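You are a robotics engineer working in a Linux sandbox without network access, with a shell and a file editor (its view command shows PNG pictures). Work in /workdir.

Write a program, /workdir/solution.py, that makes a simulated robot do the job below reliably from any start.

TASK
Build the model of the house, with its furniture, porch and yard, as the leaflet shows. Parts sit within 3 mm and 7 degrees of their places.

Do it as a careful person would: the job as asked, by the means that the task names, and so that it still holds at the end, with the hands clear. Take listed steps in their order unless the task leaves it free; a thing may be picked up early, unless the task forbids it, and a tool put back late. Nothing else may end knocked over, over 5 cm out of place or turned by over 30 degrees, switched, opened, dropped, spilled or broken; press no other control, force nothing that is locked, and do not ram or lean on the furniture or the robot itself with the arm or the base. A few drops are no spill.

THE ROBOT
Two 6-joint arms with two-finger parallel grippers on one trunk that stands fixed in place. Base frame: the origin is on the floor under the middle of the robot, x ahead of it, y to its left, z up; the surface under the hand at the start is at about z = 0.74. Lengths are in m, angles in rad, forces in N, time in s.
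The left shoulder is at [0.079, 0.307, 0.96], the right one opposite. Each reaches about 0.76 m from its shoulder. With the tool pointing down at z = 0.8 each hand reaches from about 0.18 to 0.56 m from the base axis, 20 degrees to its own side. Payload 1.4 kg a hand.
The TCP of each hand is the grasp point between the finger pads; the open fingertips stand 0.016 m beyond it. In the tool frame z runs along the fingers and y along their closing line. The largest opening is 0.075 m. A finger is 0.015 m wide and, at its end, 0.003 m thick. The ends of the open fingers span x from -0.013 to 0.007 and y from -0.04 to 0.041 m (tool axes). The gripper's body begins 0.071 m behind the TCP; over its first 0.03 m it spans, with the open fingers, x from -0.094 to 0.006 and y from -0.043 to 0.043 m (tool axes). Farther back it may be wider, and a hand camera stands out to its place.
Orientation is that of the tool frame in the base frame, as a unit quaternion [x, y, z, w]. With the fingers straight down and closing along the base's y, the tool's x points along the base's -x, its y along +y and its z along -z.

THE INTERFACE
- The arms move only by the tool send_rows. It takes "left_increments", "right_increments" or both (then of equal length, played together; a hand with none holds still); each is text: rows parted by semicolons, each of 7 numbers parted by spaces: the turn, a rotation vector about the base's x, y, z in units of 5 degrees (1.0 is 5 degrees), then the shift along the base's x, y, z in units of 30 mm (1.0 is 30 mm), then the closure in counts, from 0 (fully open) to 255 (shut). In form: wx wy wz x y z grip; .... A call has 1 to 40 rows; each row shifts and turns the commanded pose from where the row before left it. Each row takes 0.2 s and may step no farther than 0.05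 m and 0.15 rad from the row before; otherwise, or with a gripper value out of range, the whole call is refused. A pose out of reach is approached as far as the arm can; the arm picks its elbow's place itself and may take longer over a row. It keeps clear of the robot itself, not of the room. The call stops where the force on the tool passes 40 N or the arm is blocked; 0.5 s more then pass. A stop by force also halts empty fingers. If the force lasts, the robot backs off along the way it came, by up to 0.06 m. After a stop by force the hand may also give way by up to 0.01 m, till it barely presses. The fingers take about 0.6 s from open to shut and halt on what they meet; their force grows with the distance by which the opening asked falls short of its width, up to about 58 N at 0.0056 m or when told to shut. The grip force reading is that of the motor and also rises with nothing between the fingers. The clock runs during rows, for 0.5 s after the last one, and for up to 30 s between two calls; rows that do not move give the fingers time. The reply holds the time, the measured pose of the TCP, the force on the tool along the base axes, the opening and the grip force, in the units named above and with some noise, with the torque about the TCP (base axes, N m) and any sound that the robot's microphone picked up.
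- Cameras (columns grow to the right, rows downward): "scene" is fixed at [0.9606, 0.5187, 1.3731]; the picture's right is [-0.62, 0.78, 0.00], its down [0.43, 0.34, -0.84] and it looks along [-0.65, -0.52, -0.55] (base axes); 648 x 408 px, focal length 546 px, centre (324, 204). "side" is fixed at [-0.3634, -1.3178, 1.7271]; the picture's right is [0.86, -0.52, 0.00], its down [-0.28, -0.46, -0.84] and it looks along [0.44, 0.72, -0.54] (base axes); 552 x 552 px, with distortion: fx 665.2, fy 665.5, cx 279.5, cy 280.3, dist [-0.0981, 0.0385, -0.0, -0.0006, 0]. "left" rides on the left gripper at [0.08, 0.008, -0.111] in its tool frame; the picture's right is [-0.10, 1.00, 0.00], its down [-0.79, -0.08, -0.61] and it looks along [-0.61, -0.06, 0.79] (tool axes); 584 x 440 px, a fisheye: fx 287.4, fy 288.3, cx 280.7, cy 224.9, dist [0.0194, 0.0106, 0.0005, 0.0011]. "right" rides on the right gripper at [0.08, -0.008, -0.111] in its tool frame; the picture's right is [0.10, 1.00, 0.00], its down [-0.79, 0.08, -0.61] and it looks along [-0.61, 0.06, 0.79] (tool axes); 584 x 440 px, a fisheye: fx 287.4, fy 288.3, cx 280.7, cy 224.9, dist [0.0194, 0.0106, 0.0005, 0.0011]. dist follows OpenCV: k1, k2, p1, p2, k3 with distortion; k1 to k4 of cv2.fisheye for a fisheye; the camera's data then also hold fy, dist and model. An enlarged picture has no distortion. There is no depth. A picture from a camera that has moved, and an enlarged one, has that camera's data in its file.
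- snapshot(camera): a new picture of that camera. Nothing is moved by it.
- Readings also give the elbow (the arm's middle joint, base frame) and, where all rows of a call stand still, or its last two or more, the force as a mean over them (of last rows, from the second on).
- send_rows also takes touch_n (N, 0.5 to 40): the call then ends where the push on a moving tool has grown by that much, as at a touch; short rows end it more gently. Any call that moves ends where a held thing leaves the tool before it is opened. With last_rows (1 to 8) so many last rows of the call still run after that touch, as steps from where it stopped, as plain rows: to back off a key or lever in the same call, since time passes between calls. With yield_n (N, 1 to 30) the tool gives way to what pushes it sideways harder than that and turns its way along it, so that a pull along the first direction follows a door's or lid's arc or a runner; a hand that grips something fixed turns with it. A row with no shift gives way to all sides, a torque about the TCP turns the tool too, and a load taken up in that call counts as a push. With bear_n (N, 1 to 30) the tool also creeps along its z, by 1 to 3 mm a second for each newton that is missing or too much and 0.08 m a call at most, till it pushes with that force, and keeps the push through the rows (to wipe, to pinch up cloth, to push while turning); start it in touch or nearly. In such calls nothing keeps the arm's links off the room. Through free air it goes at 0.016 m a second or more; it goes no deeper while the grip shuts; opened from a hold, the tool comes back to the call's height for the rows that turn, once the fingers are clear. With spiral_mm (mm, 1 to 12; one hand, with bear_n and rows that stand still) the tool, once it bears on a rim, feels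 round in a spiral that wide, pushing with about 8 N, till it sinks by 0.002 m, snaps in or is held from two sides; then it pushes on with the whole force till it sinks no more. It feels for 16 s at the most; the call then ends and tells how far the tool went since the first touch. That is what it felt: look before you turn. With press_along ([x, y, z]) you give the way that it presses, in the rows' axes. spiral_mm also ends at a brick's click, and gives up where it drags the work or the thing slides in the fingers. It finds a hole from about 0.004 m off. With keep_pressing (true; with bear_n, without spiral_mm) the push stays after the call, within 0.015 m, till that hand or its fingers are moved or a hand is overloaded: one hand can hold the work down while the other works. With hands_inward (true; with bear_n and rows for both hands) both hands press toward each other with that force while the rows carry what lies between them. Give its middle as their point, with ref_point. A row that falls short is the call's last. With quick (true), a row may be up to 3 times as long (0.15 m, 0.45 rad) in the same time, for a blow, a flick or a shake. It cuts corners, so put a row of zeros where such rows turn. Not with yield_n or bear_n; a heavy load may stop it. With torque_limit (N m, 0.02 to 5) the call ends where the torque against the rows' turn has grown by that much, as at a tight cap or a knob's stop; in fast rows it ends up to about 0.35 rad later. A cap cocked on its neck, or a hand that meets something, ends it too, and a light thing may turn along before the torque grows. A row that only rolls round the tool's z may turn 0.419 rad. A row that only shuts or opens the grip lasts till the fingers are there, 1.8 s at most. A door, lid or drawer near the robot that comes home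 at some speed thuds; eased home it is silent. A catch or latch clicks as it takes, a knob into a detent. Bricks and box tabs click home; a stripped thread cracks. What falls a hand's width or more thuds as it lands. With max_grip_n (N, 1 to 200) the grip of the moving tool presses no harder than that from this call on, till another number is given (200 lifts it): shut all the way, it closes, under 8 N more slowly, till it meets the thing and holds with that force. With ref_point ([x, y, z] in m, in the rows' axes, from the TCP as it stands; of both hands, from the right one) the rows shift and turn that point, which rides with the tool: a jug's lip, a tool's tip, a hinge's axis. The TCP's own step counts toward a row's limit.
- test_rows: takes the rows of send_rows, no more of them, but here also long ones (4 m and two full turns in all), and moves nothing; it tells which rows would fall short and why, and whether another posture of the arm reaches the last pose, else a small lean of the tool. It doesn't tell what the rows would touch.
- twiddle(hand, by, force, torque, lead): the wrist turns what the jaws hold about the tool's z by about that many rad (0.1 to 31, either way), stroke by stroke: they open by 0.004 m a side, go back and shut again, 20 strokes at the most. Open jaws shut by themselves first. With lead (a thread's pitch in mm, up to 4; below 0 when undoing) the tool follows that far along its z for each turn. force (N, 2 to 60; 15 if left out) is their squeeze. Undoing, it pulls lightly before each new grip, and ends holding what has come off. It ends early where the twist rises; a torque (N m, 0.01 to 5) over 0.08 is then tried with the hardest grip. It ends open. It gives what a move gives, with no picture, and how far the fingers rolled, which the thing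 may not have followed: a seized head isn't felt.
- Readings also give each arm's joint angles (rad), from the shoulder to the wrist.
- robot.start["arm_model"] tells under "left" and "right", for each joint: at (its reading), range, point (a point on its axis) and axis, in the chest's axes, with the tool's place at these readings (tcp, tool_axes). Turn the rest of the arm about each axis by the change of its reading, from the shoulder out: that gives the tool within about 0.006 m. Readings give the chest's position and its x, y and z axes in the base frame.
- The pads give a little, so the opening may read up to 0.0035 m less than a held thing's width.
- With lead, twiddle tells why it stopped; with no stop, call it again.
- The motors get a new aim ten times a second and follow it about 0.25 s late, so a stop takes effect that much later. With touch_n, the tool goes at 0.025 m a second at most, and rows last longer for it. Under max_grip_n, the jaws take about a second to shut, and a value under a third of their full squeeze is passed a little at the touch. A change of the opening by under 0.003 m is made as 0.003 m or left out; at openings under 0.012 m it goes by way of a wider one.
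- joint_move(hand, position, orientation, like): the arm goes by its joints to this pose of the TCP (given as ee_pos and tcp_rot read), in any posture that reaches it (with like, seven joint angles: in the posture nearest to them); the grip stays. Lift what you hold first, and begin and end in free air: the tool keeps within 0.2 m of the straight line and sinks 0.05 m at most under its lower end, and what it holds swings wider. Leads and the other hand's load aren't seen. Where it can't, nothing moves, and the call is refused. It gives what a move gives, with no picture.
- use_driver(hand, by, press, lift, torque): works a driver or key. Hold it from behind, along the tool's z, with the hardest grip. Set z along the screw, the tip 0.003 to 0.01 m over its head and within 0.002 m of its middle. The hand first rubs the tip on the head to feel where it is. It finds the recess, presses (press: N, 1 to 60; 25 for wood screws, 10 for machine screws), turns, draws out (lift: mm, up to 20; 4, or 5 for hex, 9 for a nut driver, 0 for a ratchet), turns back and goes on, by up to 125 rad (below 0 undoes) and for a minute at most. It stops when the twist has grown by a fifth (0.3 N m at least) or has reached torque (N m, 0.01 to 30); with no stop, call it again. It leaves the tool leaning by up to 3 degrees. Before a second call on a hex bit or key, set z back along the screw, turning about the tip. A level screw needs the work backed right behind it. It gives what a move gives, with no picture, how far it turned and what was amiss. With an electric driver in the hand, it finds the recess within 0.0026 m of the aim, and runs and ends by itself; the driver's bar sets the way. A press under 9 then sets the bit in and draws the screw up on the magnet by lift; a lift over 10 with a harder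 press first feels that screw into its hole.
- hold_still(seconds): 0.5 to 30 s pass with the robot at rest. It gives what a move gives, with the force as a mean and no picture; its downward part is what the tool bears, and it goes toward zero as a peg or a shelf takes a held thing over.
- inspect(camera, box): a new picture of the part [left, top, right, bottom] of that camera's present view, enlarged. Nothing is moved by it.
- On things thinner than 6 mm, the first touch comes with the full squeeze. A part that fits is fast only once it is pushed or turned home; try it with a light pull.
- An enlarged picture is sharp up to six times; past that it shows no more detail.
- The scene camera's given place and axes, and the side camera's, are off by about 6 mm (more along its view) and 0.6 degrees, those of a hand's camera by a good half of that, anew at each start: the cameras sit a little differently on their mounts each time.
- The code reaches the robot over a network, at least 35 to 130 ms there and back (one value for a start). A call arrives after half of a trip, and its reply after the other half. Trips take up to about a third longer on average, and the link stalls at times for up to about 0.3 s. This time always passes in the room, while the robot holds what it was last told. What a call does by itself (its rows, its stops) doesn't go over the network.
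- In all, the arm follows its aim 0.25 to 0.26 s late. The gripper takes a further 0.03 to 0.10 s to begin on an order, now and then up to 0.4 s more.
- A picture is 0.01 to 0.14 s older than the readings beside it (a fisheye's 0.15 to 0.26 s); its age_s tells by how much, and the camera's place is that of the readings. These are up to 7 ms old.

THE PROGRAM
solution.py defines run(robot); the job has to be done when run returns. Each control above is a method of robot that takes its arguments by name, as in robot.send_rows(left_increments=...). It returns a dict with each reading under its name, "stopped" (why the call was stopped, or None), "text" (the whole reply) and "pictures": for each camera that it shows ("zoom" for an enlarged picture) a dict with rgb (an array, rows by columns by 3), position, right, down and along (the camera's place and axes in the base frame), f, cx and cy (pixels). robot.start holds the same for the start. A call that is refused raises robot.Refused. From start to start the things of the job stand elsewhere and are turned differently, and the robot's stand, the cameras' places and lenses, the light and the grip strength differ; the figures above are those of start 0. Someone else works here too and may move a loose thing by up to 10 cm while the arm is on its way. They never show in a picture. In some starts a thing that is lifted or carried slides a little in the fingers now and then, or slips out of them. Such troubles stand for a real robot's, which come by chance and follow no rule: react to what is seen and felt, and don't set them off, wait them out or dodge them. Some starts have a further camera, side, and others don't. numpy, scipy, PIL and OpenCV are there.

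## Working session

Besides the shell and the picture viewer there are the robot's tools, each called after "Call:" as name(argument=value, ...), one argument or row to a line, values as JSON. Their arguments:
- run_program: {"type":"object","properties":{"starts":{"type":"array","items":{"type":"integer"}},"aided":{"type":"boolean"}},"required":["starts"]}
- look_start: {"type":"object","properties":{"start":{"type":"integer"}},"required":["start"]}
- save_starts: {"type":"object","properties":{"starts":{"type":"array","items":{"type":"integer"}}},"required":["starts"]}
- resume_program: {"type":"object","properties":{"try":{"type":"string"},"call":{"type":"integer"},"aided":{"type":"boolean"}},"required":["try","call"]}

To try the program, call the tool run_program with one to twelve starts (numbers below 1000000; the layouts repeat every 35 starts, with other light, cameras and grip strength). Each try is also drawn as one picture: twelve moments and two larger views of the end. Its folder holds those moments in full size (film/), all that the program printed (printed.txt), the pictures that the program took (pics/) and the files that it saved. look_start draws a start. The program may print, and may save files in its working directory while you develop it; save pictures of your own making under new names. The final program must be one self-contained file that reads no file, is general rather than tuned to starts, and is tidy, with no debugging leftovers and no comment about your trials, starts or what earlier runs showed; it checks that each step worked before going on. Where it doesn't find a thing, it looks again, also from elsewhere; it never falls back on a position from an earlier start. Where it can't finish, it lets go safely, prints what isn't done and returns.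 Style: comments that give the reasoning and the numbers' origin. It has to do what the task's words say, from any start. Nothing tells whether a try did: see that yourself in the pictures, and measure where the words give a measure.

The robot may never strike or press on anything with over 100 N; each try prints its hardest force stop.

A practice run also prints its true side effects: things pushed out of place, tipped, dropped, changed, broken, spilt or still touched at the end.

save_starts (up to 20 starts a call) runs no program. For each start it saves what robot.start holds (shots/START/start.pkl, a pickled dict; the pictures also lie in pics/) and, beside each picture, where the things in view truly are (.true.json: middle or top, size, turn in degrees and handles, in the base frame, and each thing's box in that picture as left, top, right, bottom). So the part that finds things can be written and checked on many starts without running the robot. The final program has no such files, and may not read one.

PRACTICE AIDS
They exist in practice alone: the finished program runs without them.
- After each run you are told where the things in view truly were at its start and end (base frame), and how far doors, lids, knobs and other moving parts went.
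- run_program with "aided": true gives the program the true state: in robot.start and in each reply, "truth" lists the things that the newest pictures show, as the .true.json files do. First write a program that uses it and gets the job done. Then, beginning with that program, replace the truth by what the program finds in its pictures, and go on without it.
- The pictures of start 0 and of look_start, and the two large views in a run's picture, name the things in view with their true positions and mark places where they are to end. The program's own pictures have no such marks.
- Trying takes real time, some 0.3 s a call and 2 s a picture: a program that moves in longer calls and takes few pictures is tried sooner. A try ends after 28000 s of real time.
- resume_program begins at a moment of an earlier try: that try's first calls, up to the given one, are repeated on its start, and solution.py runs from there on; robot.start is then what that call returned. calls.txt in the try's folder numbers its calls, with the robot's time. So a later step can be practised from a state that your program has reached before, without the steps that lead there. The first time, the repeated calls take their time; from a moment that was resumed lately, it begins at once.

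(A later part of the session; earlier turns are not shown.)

View /workdir/v/a.png

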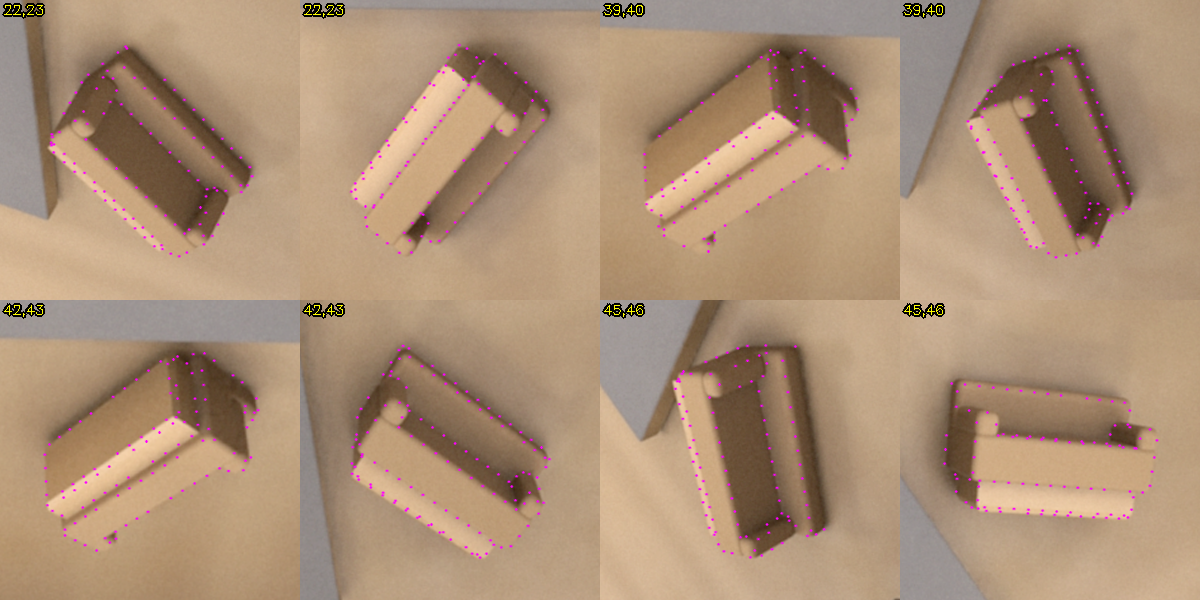

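Call:
run_program(
  starts=[89,55,35,46,3,7,8,10,15,23,28,33],
)

```text
start 89: the program ran to its end; ended at 2262 s after 926 calls; force stops 0; side effects: none; picture: runs/026_start89/film.png
truly, at the start (base frame, m): model lawn base middle [0.367, -0.028, 0.76], turned 175.0 degrees; brick doorway wall middle [0.245, 0.2, 0.788], turned -90.0 degrees; long brick wall middle [0.335, 0.2, 0.788], turned -90.0 degrees; short brick wall middle [0.44, 0.135, 0.788], turned 0.0 degrees; short brick wall middle [0.44, 0.225, 0.788], turned 0.0 degrees; long blue wall middle [0.2, 0.2, 0.788], turned -90.0 degrees; long blue wall middle [0.29, 0.2, 0.788], turned -90.0 degrees; short blue wall middle [0.44, 0.18, 0.788], turned 0.0 degrees; short blue wall middle [0.44, 0.27, 0.788], turned 0.0 degrees; tiny dining table middle [0.215, 0.335, 0.764], turned -90.0 degrees; tiny sofa middle [0.501, 0.434, 0.752], turned 173.0 degrees; tiny bed middle [0.409, 0.387, 0.764], turned -156.0 degrees; porch column middle [0.47, -0.44, 0.785], turned -90.0 degrees; porch column middle [0.26, -0.44, 0.785], turned -90.0 degrees; porch roof middle [0.488, 0.348, 0.761], turned -153.0 degrees; model tree middle [0.309, -0.408, 0.782], turned 80.0 degrees
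truly, at the end (base frame, m): model lawn base middle [0.367, -0.028, 0.76], turned 175.0 degrees; brick doorway wall middle [0.369, -0.004, 0.798], turned -5.0 degrees; long brick wall middle [0.361, -0.108, 0.798], turned -5.0 degrees; short brick wall middle [0.293, -0.051, 0.798], turned -95.0 degrees; short brick wall middle [0.436, -0.062, 0.798], turned -94.0 degrees; long blue wall middle [0.361, -0.108, 0.871], turned 176.0 degrees; long blue wall middle [0.369, -0.004, 0.871], turned -4.0 degrees; short blue wall middle [0.293, -0.051, 0.871], turned -94.0 degrees; short blue wall middle [0.436, -0.062, 0.871], turned -95.0 degrees; tiny dining table middle [0.333, -0.053, 0.778], turned 175.0 degrees; tiny sofa middle [0.392, -0.07, 0.778], turned 175.0 degrees; tiny bed middle [0.323, -0.053, 0.851], turned 176.0 degrees; porch column middle [0.39, 0.022, 0.795], turned -5.0 degrees; porch column middle [0.352, 0.025, 0.795], turned -5.0 degrees; porch roof middle [0.371, 0.023, 0.833], turned -5.0 degrees; model tree middle [0.472, 0.03, 0.796], turned 103.0 degrees
TROUBLE c451 step 9 the porch roof does not show before the left hand
seated 20 worst [1.8 3.7] confirms 9
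time 1950 calls 926

start 55: the program ran to its end; ended at 2164 s after 874 calls; force stops 0; side effects: none; picture: runs/026_start55/film.png
truly, at the start (base frame, m): model lawn base middle [0.345, -0.05, 0.76], turned -90.0 degrees; brick doorway wall middle [0.245, 0.2, 0.788], turned -90.0 degrees; long brick wall middle [0.335, 0.2, 0.788], turned -90.0 degrees; short brick wall middle [0.44, 0.135, 0.788], turned 0.0 degrees; short brick wall middle [0.44, 0.225, 0.788], turned 0.0 degrees; long blue wall middle [0.2, 0.2, 0.788], turned -90.0 degrees; long blue wall middle [0.29, 0.2, 0.788], turned -90.0 degrees; short blue wall middle [0.44, 0.18, 0.788], turned 0.0 degrees; short blue wall middle [0.44, 0.27, 0.788], turned 0.0 degrees; tiny dining table middle [0.215, 0.335, 0.764], turned -90.0 degrees; tiny sofa middle [0.469, 0.435, 0.752], turned 50.0 degrees; tiny bed middle [0.483, 0.301, 0.764], turned -95.0 degrees; porch column middle [0.47, -0.44, 0.785], turned -90.0 degrees; porch column middle [0.26, -0.44, 0.785], turned -90.0 degrees; porch roof middle [0.34, 0.437, 0.752], turned -128.0 degrees; model tree middle [0.316, -0.413, 0.782], turned -126.0 degrees
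truly, at the end (base frame, m): model lawn base middle [0.345, -0.05, 0.76], turned -90.0 degrees; brick doorway wall middle [0.321, -0.05, 0.798], turned -90.0 degrees; long brick wall middle [0.425, -0.05, 0.798], turned -90.0 degrees; short brick wall middle [0.373, -0.122, 0.798], turned 0.0 degrees; short brick wall middle [0.373, 0.022, 0.798], turned 0.0 degrees; long blue wall middle [0.426, -0.05, 0.871], turned -90.0 degrees; long blue wall middle [0.321, -0.05, 0.871], turned -90.0 degrees; short blue wall middle [0.374, -0.122, 0.871], turned 0.0 degrees; short blue wall middle [0.373, 0.022, 0.871], turned 0.0 degrees; tiny dining table middle [0.373, -0.082, 0.778], turned -90.0 degrees; tiny sofa middle [0.385, -0.022, 0.778], turned -90.0 degrees; tiny bed middle [0.374, -0.092, 0.851], turned -89.0 degrees; porch column middle [0.293, -0.069, 0.795], turned 90.0 degrees; porch column middle [0.293, -0.031, 0.795], turned 90.0 degrees; porch roof middle [0.293, -0.05, 0.833], turned 90.0 degrees; model tree middle [0.279, 0.05, 0.796], turned 112.0 degrees
seated 20 worst [1.8 3.8] confirms 11
time 1818 calls 874

start 35: the program ran to its end; ended at 2154 s after 881 calls; force stops 0; side effects: none; picture: runs/026_start35/film.png
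truly, at the start (base frame, m): model lawn base middle [0.345, -0.031, 0.76], turned -94.0 degrees; brick doorway wall middle [0.245, 0.2, 0.788], turned -90.0 degrees; long brick wall middle [0.335, 0.2, 0.788], turned -90.0 degrees; short brick wall middle [0.44, 0.135, 0.788], turned 0.0 degrees; short brick wall middle [0.44, 0.225, 0.788], turned 0.0 degrees; long blue wall middle [0.2, 0.2, 0.788], turned -90.0 degrees; long blue wall middle [0.29, 0.2, 0.788], turned -90.0 degrees; short blue wall middle [0.44, 0.18, 0.788], turned 0.0 degrees; short blue wall middle [0.44, 0.27, 0.788], turned 0.0 degrees; tiny dining table middle [0.215, 0.335, 0.764], turned -90.0 degrees; tiny sofa middle [0.314, 0.432, 0.755], turned 177.0 degrees; tiny bed middle [0.295, 0.365, 0.764], turned 99.0 degrees; porch column middle [0.47, -0.44, 0.785], turned -90.0 degrees; porch column middle [0.26, -0.44, 0.785], turned -90.0 degrees; porch roof middle [0.432, 0.313, 0.761], turned -170.0 degrees; model tree middle [0.315, -0.44, 0.786], turned -90.0 degrees
truly, at the end (base frame, m): model lawn base middle [0.345, -0.031, 0.76], turned -94.0 degrees; brick doorway wall middle [0.321, -0.029, 0.798], turned -94.0 degrees; long brick wall middle [0.425, -0.036, 0.798], turned -94.0 degrees; short brick wall middle [0.368, -0.105, 0.798], turned -4.0 degrees; short brick wall middle [0.377, 0.039, 0.798], turned -4.0 degrees; long blue wall middle [0.426, -0.035, 0.871], turned -94.0 degrees; long blue wall middle [0.321, -0.029, 0.871], turned -94.0 degrees; short blue wall middle [0.369, -0.104, 0.871], turned -3.0 degrees; short blue wall middle [0.378, 0.039, 0.871], turned -4.0 degrees; tiny dining table middle [0.371, -0.065, 0.778], turned 86.0 degrees; tiny sofa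 middle [0.387, -0.006, 0.778], turned -94.0 degrees; tiny bed middle [0.371, -0.074, 0.851], turned -94.0 degrees; porch column middle [0.292, -0.047, 0.795], turned 86.0 degrees; porch column middle [0.294, -0.009, 0.795], turned -4.0 degrees; porch roof middle [0.293, -0.027, 0.833], turned 86.0 degrees; model tree middle [0.286, 0.073, 0.796], turned 65.0 degrees
TROUBLE c425 step 10 the sign does not show before the right hand
TROUBLE c438 step 10 the sign does not show before the right hand
seated 20 worst [2.3 3.2] confirms 10
time 1769 calls 881

start 46: the program did not end by itself; ended at 120 s after 39 calls; force stops 0; side effects: none; picture: runs/026_start46/film.png
truly, at the start (base frame, m): model lawn base middle [0.374, -0.099, 0.76], turned -91.0 degrees; brick doorway wall middle [0.278, 0.152, 0.788], turned -91.0 degrees; long brick wall middle [0.368, 0.151, 0.788], turned -91.0 degrees; short brick wall middle [0.472, 0.084, 0.788], turned -1.0 degrees; short brick wall middle [0.473, 0.174, 0.788], turned -1.0 degrees; long blue wall middle [0.233, 0.153, 0.788], turned -91.0 degrees; long blue wall middle [0.323, 0.151, 0.788], turned -91.0 degrees; short blue wall middle [0.473, 0.129, 0.788], turned -1.0 degrees; short blue wall middle [0.474, 0.219, 0.788], turned -1.0 degrees; tiny dining table middle [0.275, 0.35, 0.764], turned -92.0 degrees; tiny sofa middle [0.319, 0.293, 0.764], turned 32.0 degrees; tiny bed middle [0.468, 0.299, 0.764], turned 95.0 degrees; porch column middle [0.494, -0.491, 0.785], turned -91.0 degrees; porch column middle [0.284, -0.488, 0.785], turned -91.0 degrees; porch roof middle [0.397, 0.36, 0.76], turned 52.0 degrees; model tree middle [0.334, -0.458, 0.782], turned -108.0 degrees
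truly, at the end (base frame, m): model lawn base middle [0.374, -0.099, 0.76], turned -91.0 degrees; brick doorway wall middle [0.278, 0.152, 0.788], turned -91.0 degrees; long brick wall middle [0.368, 0.151, 0.788], turned -91.0 degrees; short brick wall middle [0.472, 0.084, 0.788], turned -1.0 degrees; short brick wall middle [0.473, 0.174, 0.788], turned -1.0 degrees; long blue wall middle [0.233, 0.153, 0.788], turned -91.0 degrees; long blue wall middle [0.323, 0.151, 0.788], turned -91.0 degrees; short blue wall middle [0.473, 0.129, 0.788], turned -1.0 degrees; short blue wall middle [0.474, 0.219, 0.788], turned -1.0 degrees; tiny dining table middle [0.275, 0.35, 0.764], turned -92.0 degrees; tiny sofa middle [0.319, 0.293, 0.764], turned 32.0 degrees; tiny bed middle [0.468, 0.299, 0.764], turned 95.0 degrees; porch column middle [0.494, -0.491, 0.785], turned -91.0 degrees; porch column middle [0.284, -0.488, 0.785], turned -91.0 degrees; porch roof middle [0.397, 0.36, 0.76], turned 52.0 degrees; model tree middle [0.334, -0.458, 0.782], turned -108.0 degrees

start 3: the program ran to its end; ended at 2503 s after 965 calls; force stops 0; side effects: none; picture: runs/026_start3/film.png
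truly, at the start (base frame, m): model lawn base middle [0.345, -0.05, 0.76], turned -90.0 degrees; brick doorway wall middle [0.245, 0.2, 0.788], turned -90.0 degrees; long brick wall middle [0.335, 0.2, 0.788], turned -90.0 degrees; short brick wall middle [0.44, 0.135, 0.788], turned 0.0 degrees; short brick wall middle [0.44, 0.225, 0.788], turned 0.0 degrees; long blue wall middle [0.2, 0.2, 0.788], turned -90.0 degrees; long blue wall middle [0.29, 0.2, 0.788], turned -90.0 degrees; short blue wall middle [0.44, 0.18, 0.788], turned 0.0 degrees; short blue wall middle [0.44, 0.27, 0.788], turned 0.0 degrees; tiny dining table middle [0.215, 0.335, 0.764], turned -90.0 degrees; tiny sofa middle [0.532, 0.362, 0.76], turned 135.0 degrees; tiny bed middle [0.367, 0.406, 0.762], turned 18.0 degrees; porch column middle [0.47, -0.44, 0.785], turned -90.0 degrees; porch column middle [0.26, -0.44, 0.785], turned -90.0 degrees; porch roof middle [0.468, 0.437, 0.752], turned -98.0 degrees; model tree middle [0.315, -0.44, 0.786], turned -90.0 degrees
truly, at the end (base frame, m): model lawn base middle [0.345, -0.05, 0.76], turned -90.0 degrees; brick doorway wall middle [0.321, -0.05, 0.798], turned -90.0 degrees; long brick wall middle [0.425, -0.05, 0.798], turned -90.0 degrees; short brick wall middle [0.373, -0.122, 0.798], turned 0.0 degrees; short brick wall middle [0.373, 0.022, 0.798], turned 0.0 degrees; long blue wall middle [0.425, -0.049, 0.871], turned -90.0 degrees; long blue wall middle [0.321, -0.05, 0.871], turned -90.0 degrees; short blue wall middle [0.374, -0.122, 0.871], turned 0.0 degrees; short blue wall middle [0.373, 0.022, 0.871], turned 0.0 degrees; tiny dining table middle [0.373, -0.082, 0.778], turned -90.0 degrees; tiny sofa middle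 [0.385, -0.022, 0.778], turned -90.0 degrees; tiny bed middle [0.374, -0.092, 0.851], turned -90.0 degrees; porch column middle [0.293, -0.069, 0.795], turned 90.0 degrees; porch column middle [0.293, -0.031, 0.795], turned 0.0 degrees; porch roof middle [0.293, -0.05, 0.833], turned 90.0 degrees; model tree middle [0.279, 0.05, 0.796], turned -47.0 degrees
TROUBLE c432 step 10 the sign does not show before the right hand
TROUBLE c443 step 10 the sign does not show before the right hand
TROUBLE c454 step 10 the sign does not show before the right hand
seated 20 worst [2.3 3.6] confirms 12
time 2027 calls 965

start 7: the program ran to its end; ended at 2300 s after 895 calls; force stops 0; side effects: none; picture: runs/026_start7/film.png
truly, at the start (base frame, m): model lawn base middle [0.345, -0.05, 0.76], turned -90.0 degrees; brick doorway wall middle [0.245, 0.2, 0.788], turned -90.0 degrees; long brick wall middle [0.335, 0.2, 0.788], turned -90.0 degrees; short brick wall middle [0.44, 0.135, 0.788], turned 0.0 degrees; short brick wall middle [0.44, 0.225, 0.788], turned 0.0 degrees; long blue wall middle [0.2, 0.2, 0.788], turned -90.0 degrees; long blue wall middle [0.29, 0.2, 0.788], turned -90.0 degrees; short blue wall middle [0.44, 0.18, 0.788], turned 0.0 degrees; short blue wall middle [0.44, 0.27, 0.788], turned 0.0 degrees; tiny dining table middle [0.244, 0.37, 0.764], turned 25.0 degrees; tiny sofa middle [0.286, 0.441, 0.755], turned 148.0 degrees; tiny bed middle [0.345, 0.343, 0.764], turned 167.0 degrees; porch column middle [0.47, -0.44, 0.785], turned -90.0 degrees; porch column middle [0.26, -0.44, 0.785], turned -90.0 degrees; porch roof middle [0.526, 0.419, 0.752], turned -12.0 degrees; model tree middle [0.315, -0.44, 0.786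], turned -90.0 degrees
truly, at the end (base frame, m): model lawn base middle [0.345, -0.05, 0.76], turned -90.0 degrees; brick doorway wall middle [0.32, -0.05, 0.798], turned -90.0 degrees; long brick wall middle [0.425, -0.05, 0.798], turned -90.0 degrees; short brick wall middle [0.373, -0.122, 0.798], turned 0.0 degrees; short brick wall middle [0.373, 0.022, 0.798], turned 0.0 degrees; long blue wall middle [0.426, -0.05, 0.871], turned -90.0 degrees; long blue wall middle [0.322, -0.05, 0.871], turned -90.0 degrees; short blue wall middle [0.374, -0.122, 0.871], turned 0.0 degrees; short blue wall middle [0.374, 0.022, 0.871], turned 0.0 degrees; tiny dining table middle [0.373, -0.082, 0.778], turned 90.0 degrees; tiny sofa middle [0.385, -0.022, 0.778], turned -91.0 degrees; tiny bed middle [0.374, -0.092, 0.851], turned -90.0 degrees; porch column middle [0.293, -0.069, 0.795], turned 90.0 degrees; porch column middle [0.293, -0.031, 0.795], turned 90.0 degrees; porch roof middle [0.293, -0.051, 0.833], turned -90.0 degrees; model tree middle [0.407, -0.158, 0.796], turned -161.0 degrees
 RESEAT c581 upper_flo 2.1 0.3
 RESEAT c670 upper_flo 2.2 0.3
seated 20 worst [2. 4.] confirms 13
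time 1896 calls 895

start 8: the program did not end by itself; ended at 2021 s after 851 calls; force stops 0; side effects: none; picture: runs/026_start8/film.png
truly, at the start (base frame, m): model lawn base middle [0.345, -0.1, 0.76], turned -90.0 degrees; brick doorway wall middle [0.245, 0.15, 0.788], turned -90.0 degrees; long brick wall middle [0.335, 0.15, 0.788], turned -90.0 degrees; short brick wall middle [0.44, 0.085, 0.788], turned 0.0 degrees; short brick wall middle [0.44, 0.175, 0.788], turned 0.0 degrees; long blue wall middle [0.2, 0.15, 0.788], turned -90.0 degrees; long blue wall middle [0.29, 0.15, 0.788], turned -90.0 degrees; short blue wall middle [0.44, 0.13, 0.788], turned 0.0 degrees; short blue wall middle [0.44, 0.22, 0.788], turned 0.0 degrees; tiny dining table middle [0.244, 0.336, 0.764], turned -38.0 degrees; tiny sofa middle [0.3, 0.29, 0.764], turned -90.0 degrees; tiny bed middle [0.536, 0.344, 0.755], turned -152.0 degrees; porch column middle [0.47, -0.49, 0.785], turned -90.0 degrees; porch column middle [0.26, -0.49, 0.785], turned -90.0 degrees; porch roof middle [0.414, 0.386, 0.752], turned -45.0 degrees; model tree middle [0.315, -0.49, 0.786], turned -90.0 degrees
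truly, at the end (base frame, m): model lawn base middle [0.345, -0.1, 0.76], turned -90.0 degrees; brick doorway wall middle [0.321, -0.1, 0.798], turned -90.0 degrees; long brick wall middle [0.425, -0.1, 0.798], turned -90.0 degrees; short brick wall middle [0.373, -0.172, 0.798], turned 0.0 degrees; short brick wall middle [0.373, -0.028, 0.798], turned 0.0 degrees; long blue wall middle [0.425, -0.1, 0.871], turned -90.0 degrees; long blue wall middle [0.321, -0.1, 0.871], turned -90.0 degrees; short blue wall middle [0.373, -0.172, 0.871], turned 0.0 degrees; short blue wall middle [0.373, -0.028, 0.871], turned 0.0 degrees; tiny dining table middle [0.373, -0.132, 0.778], turned -90.0 degrees; tiny sofa middle [0.385, -0.072, 0.778], turned -90.0 degrees; tiny bed middle [0.373, -0.142, 0.851], turned -90.0 degrees; porch column middle [0.293, -0.119, 0.795], turned 90.0 degrees; porch column middle [0.293, -0.081, 0.795], turned 0.0 degrees; porch roof middle [0.293, -0.1, 0.833], turned -90.0 degrees; model tree middle [0.279, 0.0, 0.796], turned -132.0 degrees

start 10: the program ran to its end; ended at 2483 s after 1020 calls; force stops 0; side effects: none; picture: runs/026_start10/film.png
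truly, at the start (base frame, m): model lawn base middle [0.445, -0.1, 0.76], turned -90.0 degrees; brick doorway wall middle [0.345, 0.15, 0.788], turned -90.0 degrees; long brick wall middle [0.435, 0.15, 0.788], turned -90.0 degrees; short brick wall middle [0.54, 0.085, 0.788], turned 0.0 degrees; short brick wall middle [0.54, 0.175, 0.788], turned 0.0 degrees; long blue wall middle [0.3, 0.15, 0.788], turned -90.0 degrees; long blue wall middle [0.39, 0.15, 0.788], turned -90.0 degrees; short blue wall middle [0.54, 0.13, 0.788], turned 0.0 degrees; short blue wall middle [0.54, 0.22, 0.788], turned 0.0 degrees; tiny dining table middle [0.315, 0.285, 0.764], turned -90.0 degrees; tiny sofa middle [0.379, 0.359, 0.761], turned -97.0 degrees; tiny bed middle [0.585, 0.38, 0.755], turned -50.0 degrees; porch column middle [0.57, -0.49, 0.785], turned -90.0 degrees; porch column middle [0.36, -0.49, 0.785], turned -90.0 degrees; porch roof middle [0.608, 0.265, 0.761], turned -36.0 degrees; model tree middle [0.418, -0.46, 0.782], turned 0.0 degrees
truly, at the end (base frame, m): model lawn base middle [0.445, -0.1, 0.76], turned -90.0 degrees; brick doorway wall middle [0.421, -0.1, 0.798], turned -90.0 degrees; long brick wall middle [0.525, -0.1, 0.798], turned -90.0 degrees; short brick wall middle [0.473, -0.172, 0.798], turned 0.0 degrees; short brick wall middle [0.473, -0.028, 0.798], turned 0.0 degrees; long blue wall middle [0.526, -0.1, 0.871], turned -90.0 degrees; long blue wall middle [0.422, -0.1, 0.871], turned -90.0 degrees; short blue wall middle [0.474, -0.172, 0.871], turned -1.0 degrees; short blue wall middle [0.474, -0.028, 0.871], turned 0.0 degrees; tiny dining table middle [0.473, -0.132, 0.778], turned 90.0 degrees; tiny sofa middle [0.485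, -0.072, 0.778], turned -90.0 degrees; porch column middle [0.393, -0.119, 0.795], turned -1.0 degrees; porch column middle [0.393, -0.081, 0.795], turned 0.0 degrees; porch roof middle [0.393, -0.1, 0.833], turned -90.0 degrees; model tree middle [0.379, 0.0, 0.796], turned -142.0 degrees; model tree middle [0.507, -0.208, 0.796], turned -85.0 degrees
 RESEAT c576 long_bric 4.2 6.9
TROUBLE c677 step 14 the bed does not show before the right hand
seated 20 worst [1.9 3.5] confirms 15
time 2090 calls 1020

start 15: the program ran to its end; ended at 2488 s after 1044 calls; force stops 0; side effects: none; picture: runs/026_start15/film.png
truly, at the start (base frame, m): model lawn base middle [0.445, -0.1, 0.76], turned -90.0 degrees; brick doorway wall middle [0.345, 0.15, 0.788], turned -90.0 degrees; long brick wall middle [0.435, 0.15, 0.788], turned -90.0 degrees; short brick wall middle [0.54, 0.085, 0.788], turned 0.0 degrees; short brick wall middle [0.54, 0.175, 0.788], turned 0.0 degrees; long blue wall middle [0.3, 0.15, 0.788], turned -90.0 degrees; long blue wall middle [0.39, 0.15, 0.788], turned -90.0 degrees; short blue wall middle [0.54, 0.13, 0.788], turned 0.0 degrees; short blue wall middle [0.54, 0.22, 0.788], turned 0.0 degrees; tiny dining table middle [0.341, 0.332, 0.764], turned -72.0 degrees; tiny sofa middle [0.476, 0.304, 0.764], turned 166.0 degrees; tiny bed middle [0.643, 0.33, 0.755], turned -157.0 degrees; porch column middle [0.57, -0.49, 0.785], turned -90.0 degrees; porch column middle [0.36, -0.49, 0.785], turned -90.0 degrees; porch roof middle [0.557, 0.385, 0.752], turned 171.0 degrees; model tree middle [0.419, -0.459, 0.782], turned 77.0 degrees
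truly, at the end (base frame, m): model lawn base middle [0.445, -0.1, 0.76], turned -90.0 degrees; brick doorway wall middle [0.421, -0.101, 0.798], turned -90.0 degrees; long brick wall middle [0.525, -0.1, 0.798], turned -90.0 degrees; short brick wall middle [0.473, -0.172, 0.798], turned 0.0 degrees; short brick wall middle [0.473, -0.028, 0.798], turned 0.0 degrees; long blue wall middle [0.421, -0.1, 0.871], turned -90.0 degrees; long blue wall middle [0.525, -0.1, 0.871], turned -90.0 degrees; short blue wall middle [0.473, -0.172, 0.871], turned 0.0 degrees; short blue wall middle [0.474, -0.028, 0.871], turned 0.0 degrees; tiny dining table middle [0.473, -0.132, 0.778], turned -90.0 degrees; tiny sofa middle [0.485, -0.072, 0.778], turned -90.0 degrees; tiny bed middle [0.473, -0.143, 0.851], turned -90.0 degrees; porch column middle [0.393, -0.119, 0.795], turned -90.0 degrees; porch column middle [0.393, -0.081, 0.795], turned -1.0 degrees; porch roof middle [0.393, -0.1, 0.833], turned -90.0 degrees; model tree middle [0.379, 0.0, 0.796], turned 112.0 degrees
TROUBLE c713 step 15 the long blue wall does not show before the left hand
seated 20 worst [2.3 3.9] confirms 14
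time 2079 calls 1044

start 23: the program ran to its end; ended at 1204 s after 480 calls; force stops 0; side effects: none; picture: runs/026_start23/film.png
truly, at the start (base frame, m): model lawn base middle [0.445, -0.1, 0.76], turned -90.0 degrees; brick doorway wall middle [0.345, 0.15, 0.788], turned -90.0 degrees; long brick wall middle [0.435, 0.15, 0.788], turned -90.0 degrees; short brick wall middle [0.54, 0.085, 0.788], turned 0.0 degrees; short brick wall middle [0.54, 0.175, 0.788], turned 0.0 degrees; long blue wall middle [0.3, 0.15, 0.788], turned -90.0 degrees; long blue wall middle [0.39, 0.15, 0.788], turned -90.0 degrees; short blue wall middle [0.54, 0.13, 0.788], turned 0.0 degrees; short blue wall middle [0.54, 0.22, 0.788], turned 0.0 degrees; tiny dining table middle [0.342, 0.275, 0.764], turned 143.0 degrees; tiny sofa middle [0.546, 0.368, 0.759], turned -142.0 degrees; tiny bed middle [0.514, 0.296, 0.764], turned -127.0 degrees; porch column middle [0.57, -0.49, 0.785], turned -90.0 degrees; porch column middle [0.36, -0.49, 0.785], turned -90.0 degrees; porch roof middle [0.643, 0.34, 0.757], turned -139.0 degrees; model tree middle [0.405, -0.466, 0.782], turned 81.0 degrees
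truly, at the end (base frame, m): model lawn base middle [0.445, -0.1, 0.76], turned -90.0 degrees; brick doorway wall middle [0.421, -0.1, 0.798], turned -90.0 degrees; long brick wall middle [0.525, -0.101, 0.798], turned -90.0 degrees; short brick wall middle [0.473, -0.172, 0.798], turned 0.0 degrees; short brick wall middle [0.473, -0.028, 0.798], turned 0.0 degrees; long blue wall middle [0.3, 0.15, 0.788], turned -90.0 degrees; long blue wall middle [0.39, 0.15, 0.788], turned -90.0 degrees; short blue wall middle [0.54, 0.13, 0.788], turned 0.0 degrees; short blue wall middle [0.54, 0.22, 0.788], turned 0.0 degrees; tiny dining table middle [0.473, -0.132, 0.778], turned 90.0 degrees; tiny sofa middle [0.485, -0.072, 0.778], turned -90.0 degrees; tiny bed middle [0.514, 0.296, 0.764], turned -127.0 degrees; porch column middle [0.393, -0.119, 0.795], turned -90.0 degrees; porch column middle [0.393, -0.081, 0.795], turned 0.0 degrees; porch roof middle [0.643, 0.34, 0.757], turned -139.0 degrees; model tree middle [0.405, -0.466, 0.782], turned 81.0 degrees
TROUBLE c412 step 9 no grasp brings the porch roof to its place
TROUBLE c418 step 9 no grasp brings the porch roof to its place
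TROUBLE c422 step 9 no grasp brings the porch roof to its place
TROUBLE c426 step 9 no grasp brings the porch roof to its place
TROUBLE c430 step 9 no grasp brings the porch roof to its place
TROUBLE c434 step 9 no grasp brings the porch roof to its place
TROUBLE c438 step 9 no grasp brings the porch roof to its place
TROUBLE c442 step 9 no grasp brings the porch roof to its place
TROUBLE c446 step 9 no grasp brings the porch roof to its place
TROUBLE c450 step 9 no grasp brings the porch roof to its place
TROUBLE c454 step 9 no grasp brings the porch roof to its place
TROUBLE c458 step 9 no grasp brings the porch roof to its place
TROUBLE c462 step 9 no grasp brings the porch roof to its place
TROUBLE c466 step 9 no grasp brings the porch roof to its place
TROUBLE c470 step 9 no grasp brings the porch roof to its place
TROUBLE c474 step 9 no grasp brings the porch roof to its place
TROUBLE c478 step 9 no grasp brings the porch roof to its place
seated 8 worst [0.8 2.6] confirms 24
time 1068 calls 480

start 28: the program ran to its end; ended at 2355 s after 922 calls; force stops 0; side effects: none; picture: runs/026_start28/film.png
truly, at the start (base frame, m): model lawn base middle [0.357, 0.002, 0.76], turned 2.0 degrees; brick doorway wall middle [0.245, 0.2, 0.788], turned -90.0 degrees; long brick wall middle [0.335, 0.2, 0.788], turned -90.0 degrees; short brick wall middle [0.44, 0.135, 0.788], turned 0.0 degrees; short brick wall middle [0.44, 0.225, 0.788], turned 0.0 degrees; long blue wall middle [0.2, 0.2, 0.788], turned -90.0 degrees; long blue wall middle [0.29, 0.2, 0.788], turned -90.0 degrees; short blue wall middle [0.44, 0.18, 0.788], turned 0.0 degrees; short blue wall middle [0.44, 0.27, 0.788], turned 0.0 degrees; tiny dining table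 middle [0.215, 0.335, 0.764], turned -90.0 degrees; tiny sofa middle [0.499, 0.431, 0.755], turned 158.0 degrees; tiny bed middle [0.539, 0.336, 0.755], turned 0.0 degrees; porch column middle [0.47, -0.44, 0.785], turned -90.0 degrees; porch column middle [0.26, -0.44, 0.785], turned -90.0 degrees; porch roof middle [0.29, 0.407, 0.76], turned -120.0 degrees; model tree middle [0.298, -0.407, 0.782], turned 98.0 degrees
truly, at the end (base frame, m): model lawn base middle [0.357, 0.002, 0.76], turned 2.0 degrees; brick doorway wall middle [0.358, -0.022, 0.798], turned 1.0 degrees; long brick wall middle [0.355, 0.082, 0.798], turned 2.0 degrees; short brick wall middle [0.428, 0.032, 0.798], turned -88.0 degrees; short brick wall middle [0.284, 0.028, 0.798], turned -88.0 degrees; long blue wall middle [0.356, 0.082, 0.871], turned 2.0 degrees; long blue wall middle [0.358, -0.022, 0.871], turned 2.0 degrees; short blue wall middle [0.429, 0.032, 0.871], turned -88.0 degrees; short blue wall middle [0.285, 0.028, 0.871], turned -88.0 degrees; tiny dining table middle [0.388, 0.031, 0.778], turned -178.0 degrees; tiny sofa middle [0.328, 0.041, 0.778], turned 2.0 degrees; tiny bed middle [0.399, 0.032, 0.851], turned 2.0 degrees; porch column middle [0.378, -0.049, 0.795], turned 2.0 degrees; porch column middle [0.34, -0.051, 0.795], turned 1.0 degrees; porch roof middle [0.359, -0.05, 0.833], turned -179.0 degrees; model tree middle [0.259, -0.067, 0.796], turned 158.0 degrees
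TROUBLE c553 step 14 the bed does not show before the left hand
 RESEAT c642 upper_flo 2.1 0.1
seated 20 worst [1.7 2.9] confirms 16
time 1951 calls 922

start 33: the program did not end by itself; ended at 1055 s after 508 calls; force stops 0; side effects: none; picture: runs/026_start33/film.png
truly, at the start (base frame, m): model lawn base middle [0.365, -0.078, 0.76], turned 167.0 degrees; brick doorway wall middle [0.245, 0.2, 0.788], turned -90.0 degrees; long brick wall middle [0.335, 0.2, 0.788], turned -90.0 degrees; short brick wall middle [0.44, 0.135, 0.788], turned 0.0 degrees; short brick wall middle [0.44, 0.225, 0.788], turned 0.0 degrees; long blue wall middle [0.2, 0.2, 0.788], turned -90.0 degrees; long blue wall middle [0.29, 0.2, 0.788], turned -90.0 degrees; short blue wall middle [0.44, 0.18, 0.788], turned 0.0 degrees; short blue wall middle [0.44, 0.27, 0.788], turned 0.0 degrees; tiny dining table middle [0.215, 0.335, 0.764], turned -90.0 degrees; tiny sofa middle [0.377, 0.42, 0.755], turned -162.0 degrees; tiny bed middle [0.458, 0.437, 0.755], turned -73.0 degrees; porch column middle [0.47, -0.44, 0.785], turned -90.0 degrees; porch column middle [0.26, -0.44, 0.785], turned -90.0 degrees; porch roof middle [0.296, 0.327, 0.761], turned -116.0 degrees; model tree middle [0.315, -0.44, 0.786], turned -90.0 degrees
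truly, at the end (base frame, m): model lawn base middle [0.365, -0.079, 0.76], turned 167.0 degrees; brick doorway wall middle [0.37, -0.055, 0.798], turned -13.0 degrees; long brick wall middle [0.337, -0.186, 0.784], turned -14.0 degrees; short brick wall middle [0.44, 0.134, 0.788], turned 0.0 degrees; short brick wall middle [0.44, 0.225, 0.788], turned 0.0 degrees; long blue wall middle [0.2, 0.2, 0.788], turned -90.0 degrees; long blue wall middle [0.29, 0.2, 0.788], turned -90.0 degrees; short blue wall middle [0.44, 0.18, 0.788], turned 0.0 degrees; short blue wall middle [0.44, 0.27, 0.788], turned 0.0 degrees; tiny dining table middle [0.327, -0.099, 0.778], turned 167.0 degrees; tiny sofa middle [0.383, -0.124, 0.778], turned 167.0 degrees; tiny bed middle [0.458, 0.437, 0.755], turned -73.0 degrees; porch column middle [0.47, -0.44, 0.785], turned -90.0 degrees; porch column middle [0.26, -0.44, 0.785], turned -90.0 degrees; porch roof middle [0.296, 0.327, 0.761], turned -116.0 degrees; model tree middle [0.315, -0.44, 0.786], turned -90.0 degrees
TROUBLE c347 step 5 the short brick wall did not go in
TROUBLE c413 step 5 the short brick wall did not go in
TROUBLE c482 step 5 the short brick wall did not go in
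```

```bash
cd /workdir/runs; for s in 46 8 33; do echo == $s; ls 026_start$s; cat 026_start$s/printed.txt | tail -5; tail -4 026_start$s/log.txt | cut -c1-200; tail -3 026_start$s/calls.txt | cut -c1-200; ls -la --time-style=full-iso 026_start$s/rec | sort -k6,7 | tail -2; done; df -h /workdir /tmp; free -m; du -sh /workdir/runs
```

```text
== 46
calls.txt
film
film.png
log.txt
pics
printed.txt
rec
solution.py
   travel right 1 0.8s [ 0.2  0.1 -0.4  0.9 -1.3  1.4]
  fingers right [0.61] [-0.5 -0.   0.2  0.1  6.   1. ]
   travel left 2 4.3s [-0.1  0.   0.1 -1.1  2.4  0.6]
  m11 c39 p[19] ok 0.1s lawn_base 0.76/327 | cam[ 0.  -0.1  0.   0.1  0.1 -0.7]
37 112.9 s send_rows
38 120.1 s send_rows
39 120.2 s snapshot
-rw-r--r-- 1 agent agent  41771 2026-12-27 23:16:12.616978354 +0000 m011.pkl
drwxr-xr-x 5 agent agent   4096 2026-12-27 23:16:34.492828430 +0000 ..
== 8
calls.txt
film
film.png
log.txt
pics
printed.txt
rec
solution.py
  m177 c849 p[282] ok 3.5s lawn_base 0.66/139 | cam[ 0.1 -0.   0.   0.1 -0.1 -0.2]
   travel left 1 2.9s [-0.4  0.3  0.   0.1  0.7 -1.2]
   locate 0.46 -> 0.61 [ 0.  0. -0.  0.  0.  0.]
  m178 c851 p[283] ok 6.9s lawn_base 0.69/152 | cam[ 0.   0.   0.1  0.3  0.4 -0.3]
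849 2013.3 s inspect
850 2020.5 s send_rows
851 2020.6 s inspect
-rw-r--r-- 1 agent agent  72302 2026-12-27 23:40:34.092763780 +0000 m178.pkl
drwxr-xr-x 5 agent agent   4096 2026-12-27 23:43:29.808755888 +0000 ..
== 33
calls.txt
film
film.png
log.txt
pics
printed.txt
rec
solution.py
TROUBLE c347 step 5 the short brick wall did not go in
TROUBLE c413 step 5 the short brick wall did not go in
TROUBLE c482 step 5 the short brick wall did not go in
   travel left 3 3.5s [ 0.  -0.2 -0.2 -1.2 -0.2  0.9]
  m110 c505 p[143] ok 0.4s | cam[ 0.   0.1 -0.  -0.  -0.1 -0.5]
   travel right 2 5.6s [-0.5  0.5 -0.3  1.8 -0.7 -0.7]
  m111 c508 p[144] ok 0.3s | cam[ 0.1 -0.   0.  -0.3  0.4 -0.3]
506 1046.4 s send_rows
507 1054.6 s send_rows
508 1054.8 s snapshot
-rw-r--r-- 1 agent agent  58063 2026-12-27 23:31:12.932788981 +0000 m111.pkl
drwxr-xr-x 5 agent agent   4096 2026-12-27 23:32:09.276786450 +0000 ..
Filesystem      Size  Used Avail Use% Mounted on
/dev/vda        252G   12G   70G  14% /
/dev/vda        252G   12G   70G  14% /
               total        used        free      shared  buff/cache   available
Mem:            3984         385        3362          13         487        3599
Swap:              0           0           0
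9.5G	/workdir/runs
```

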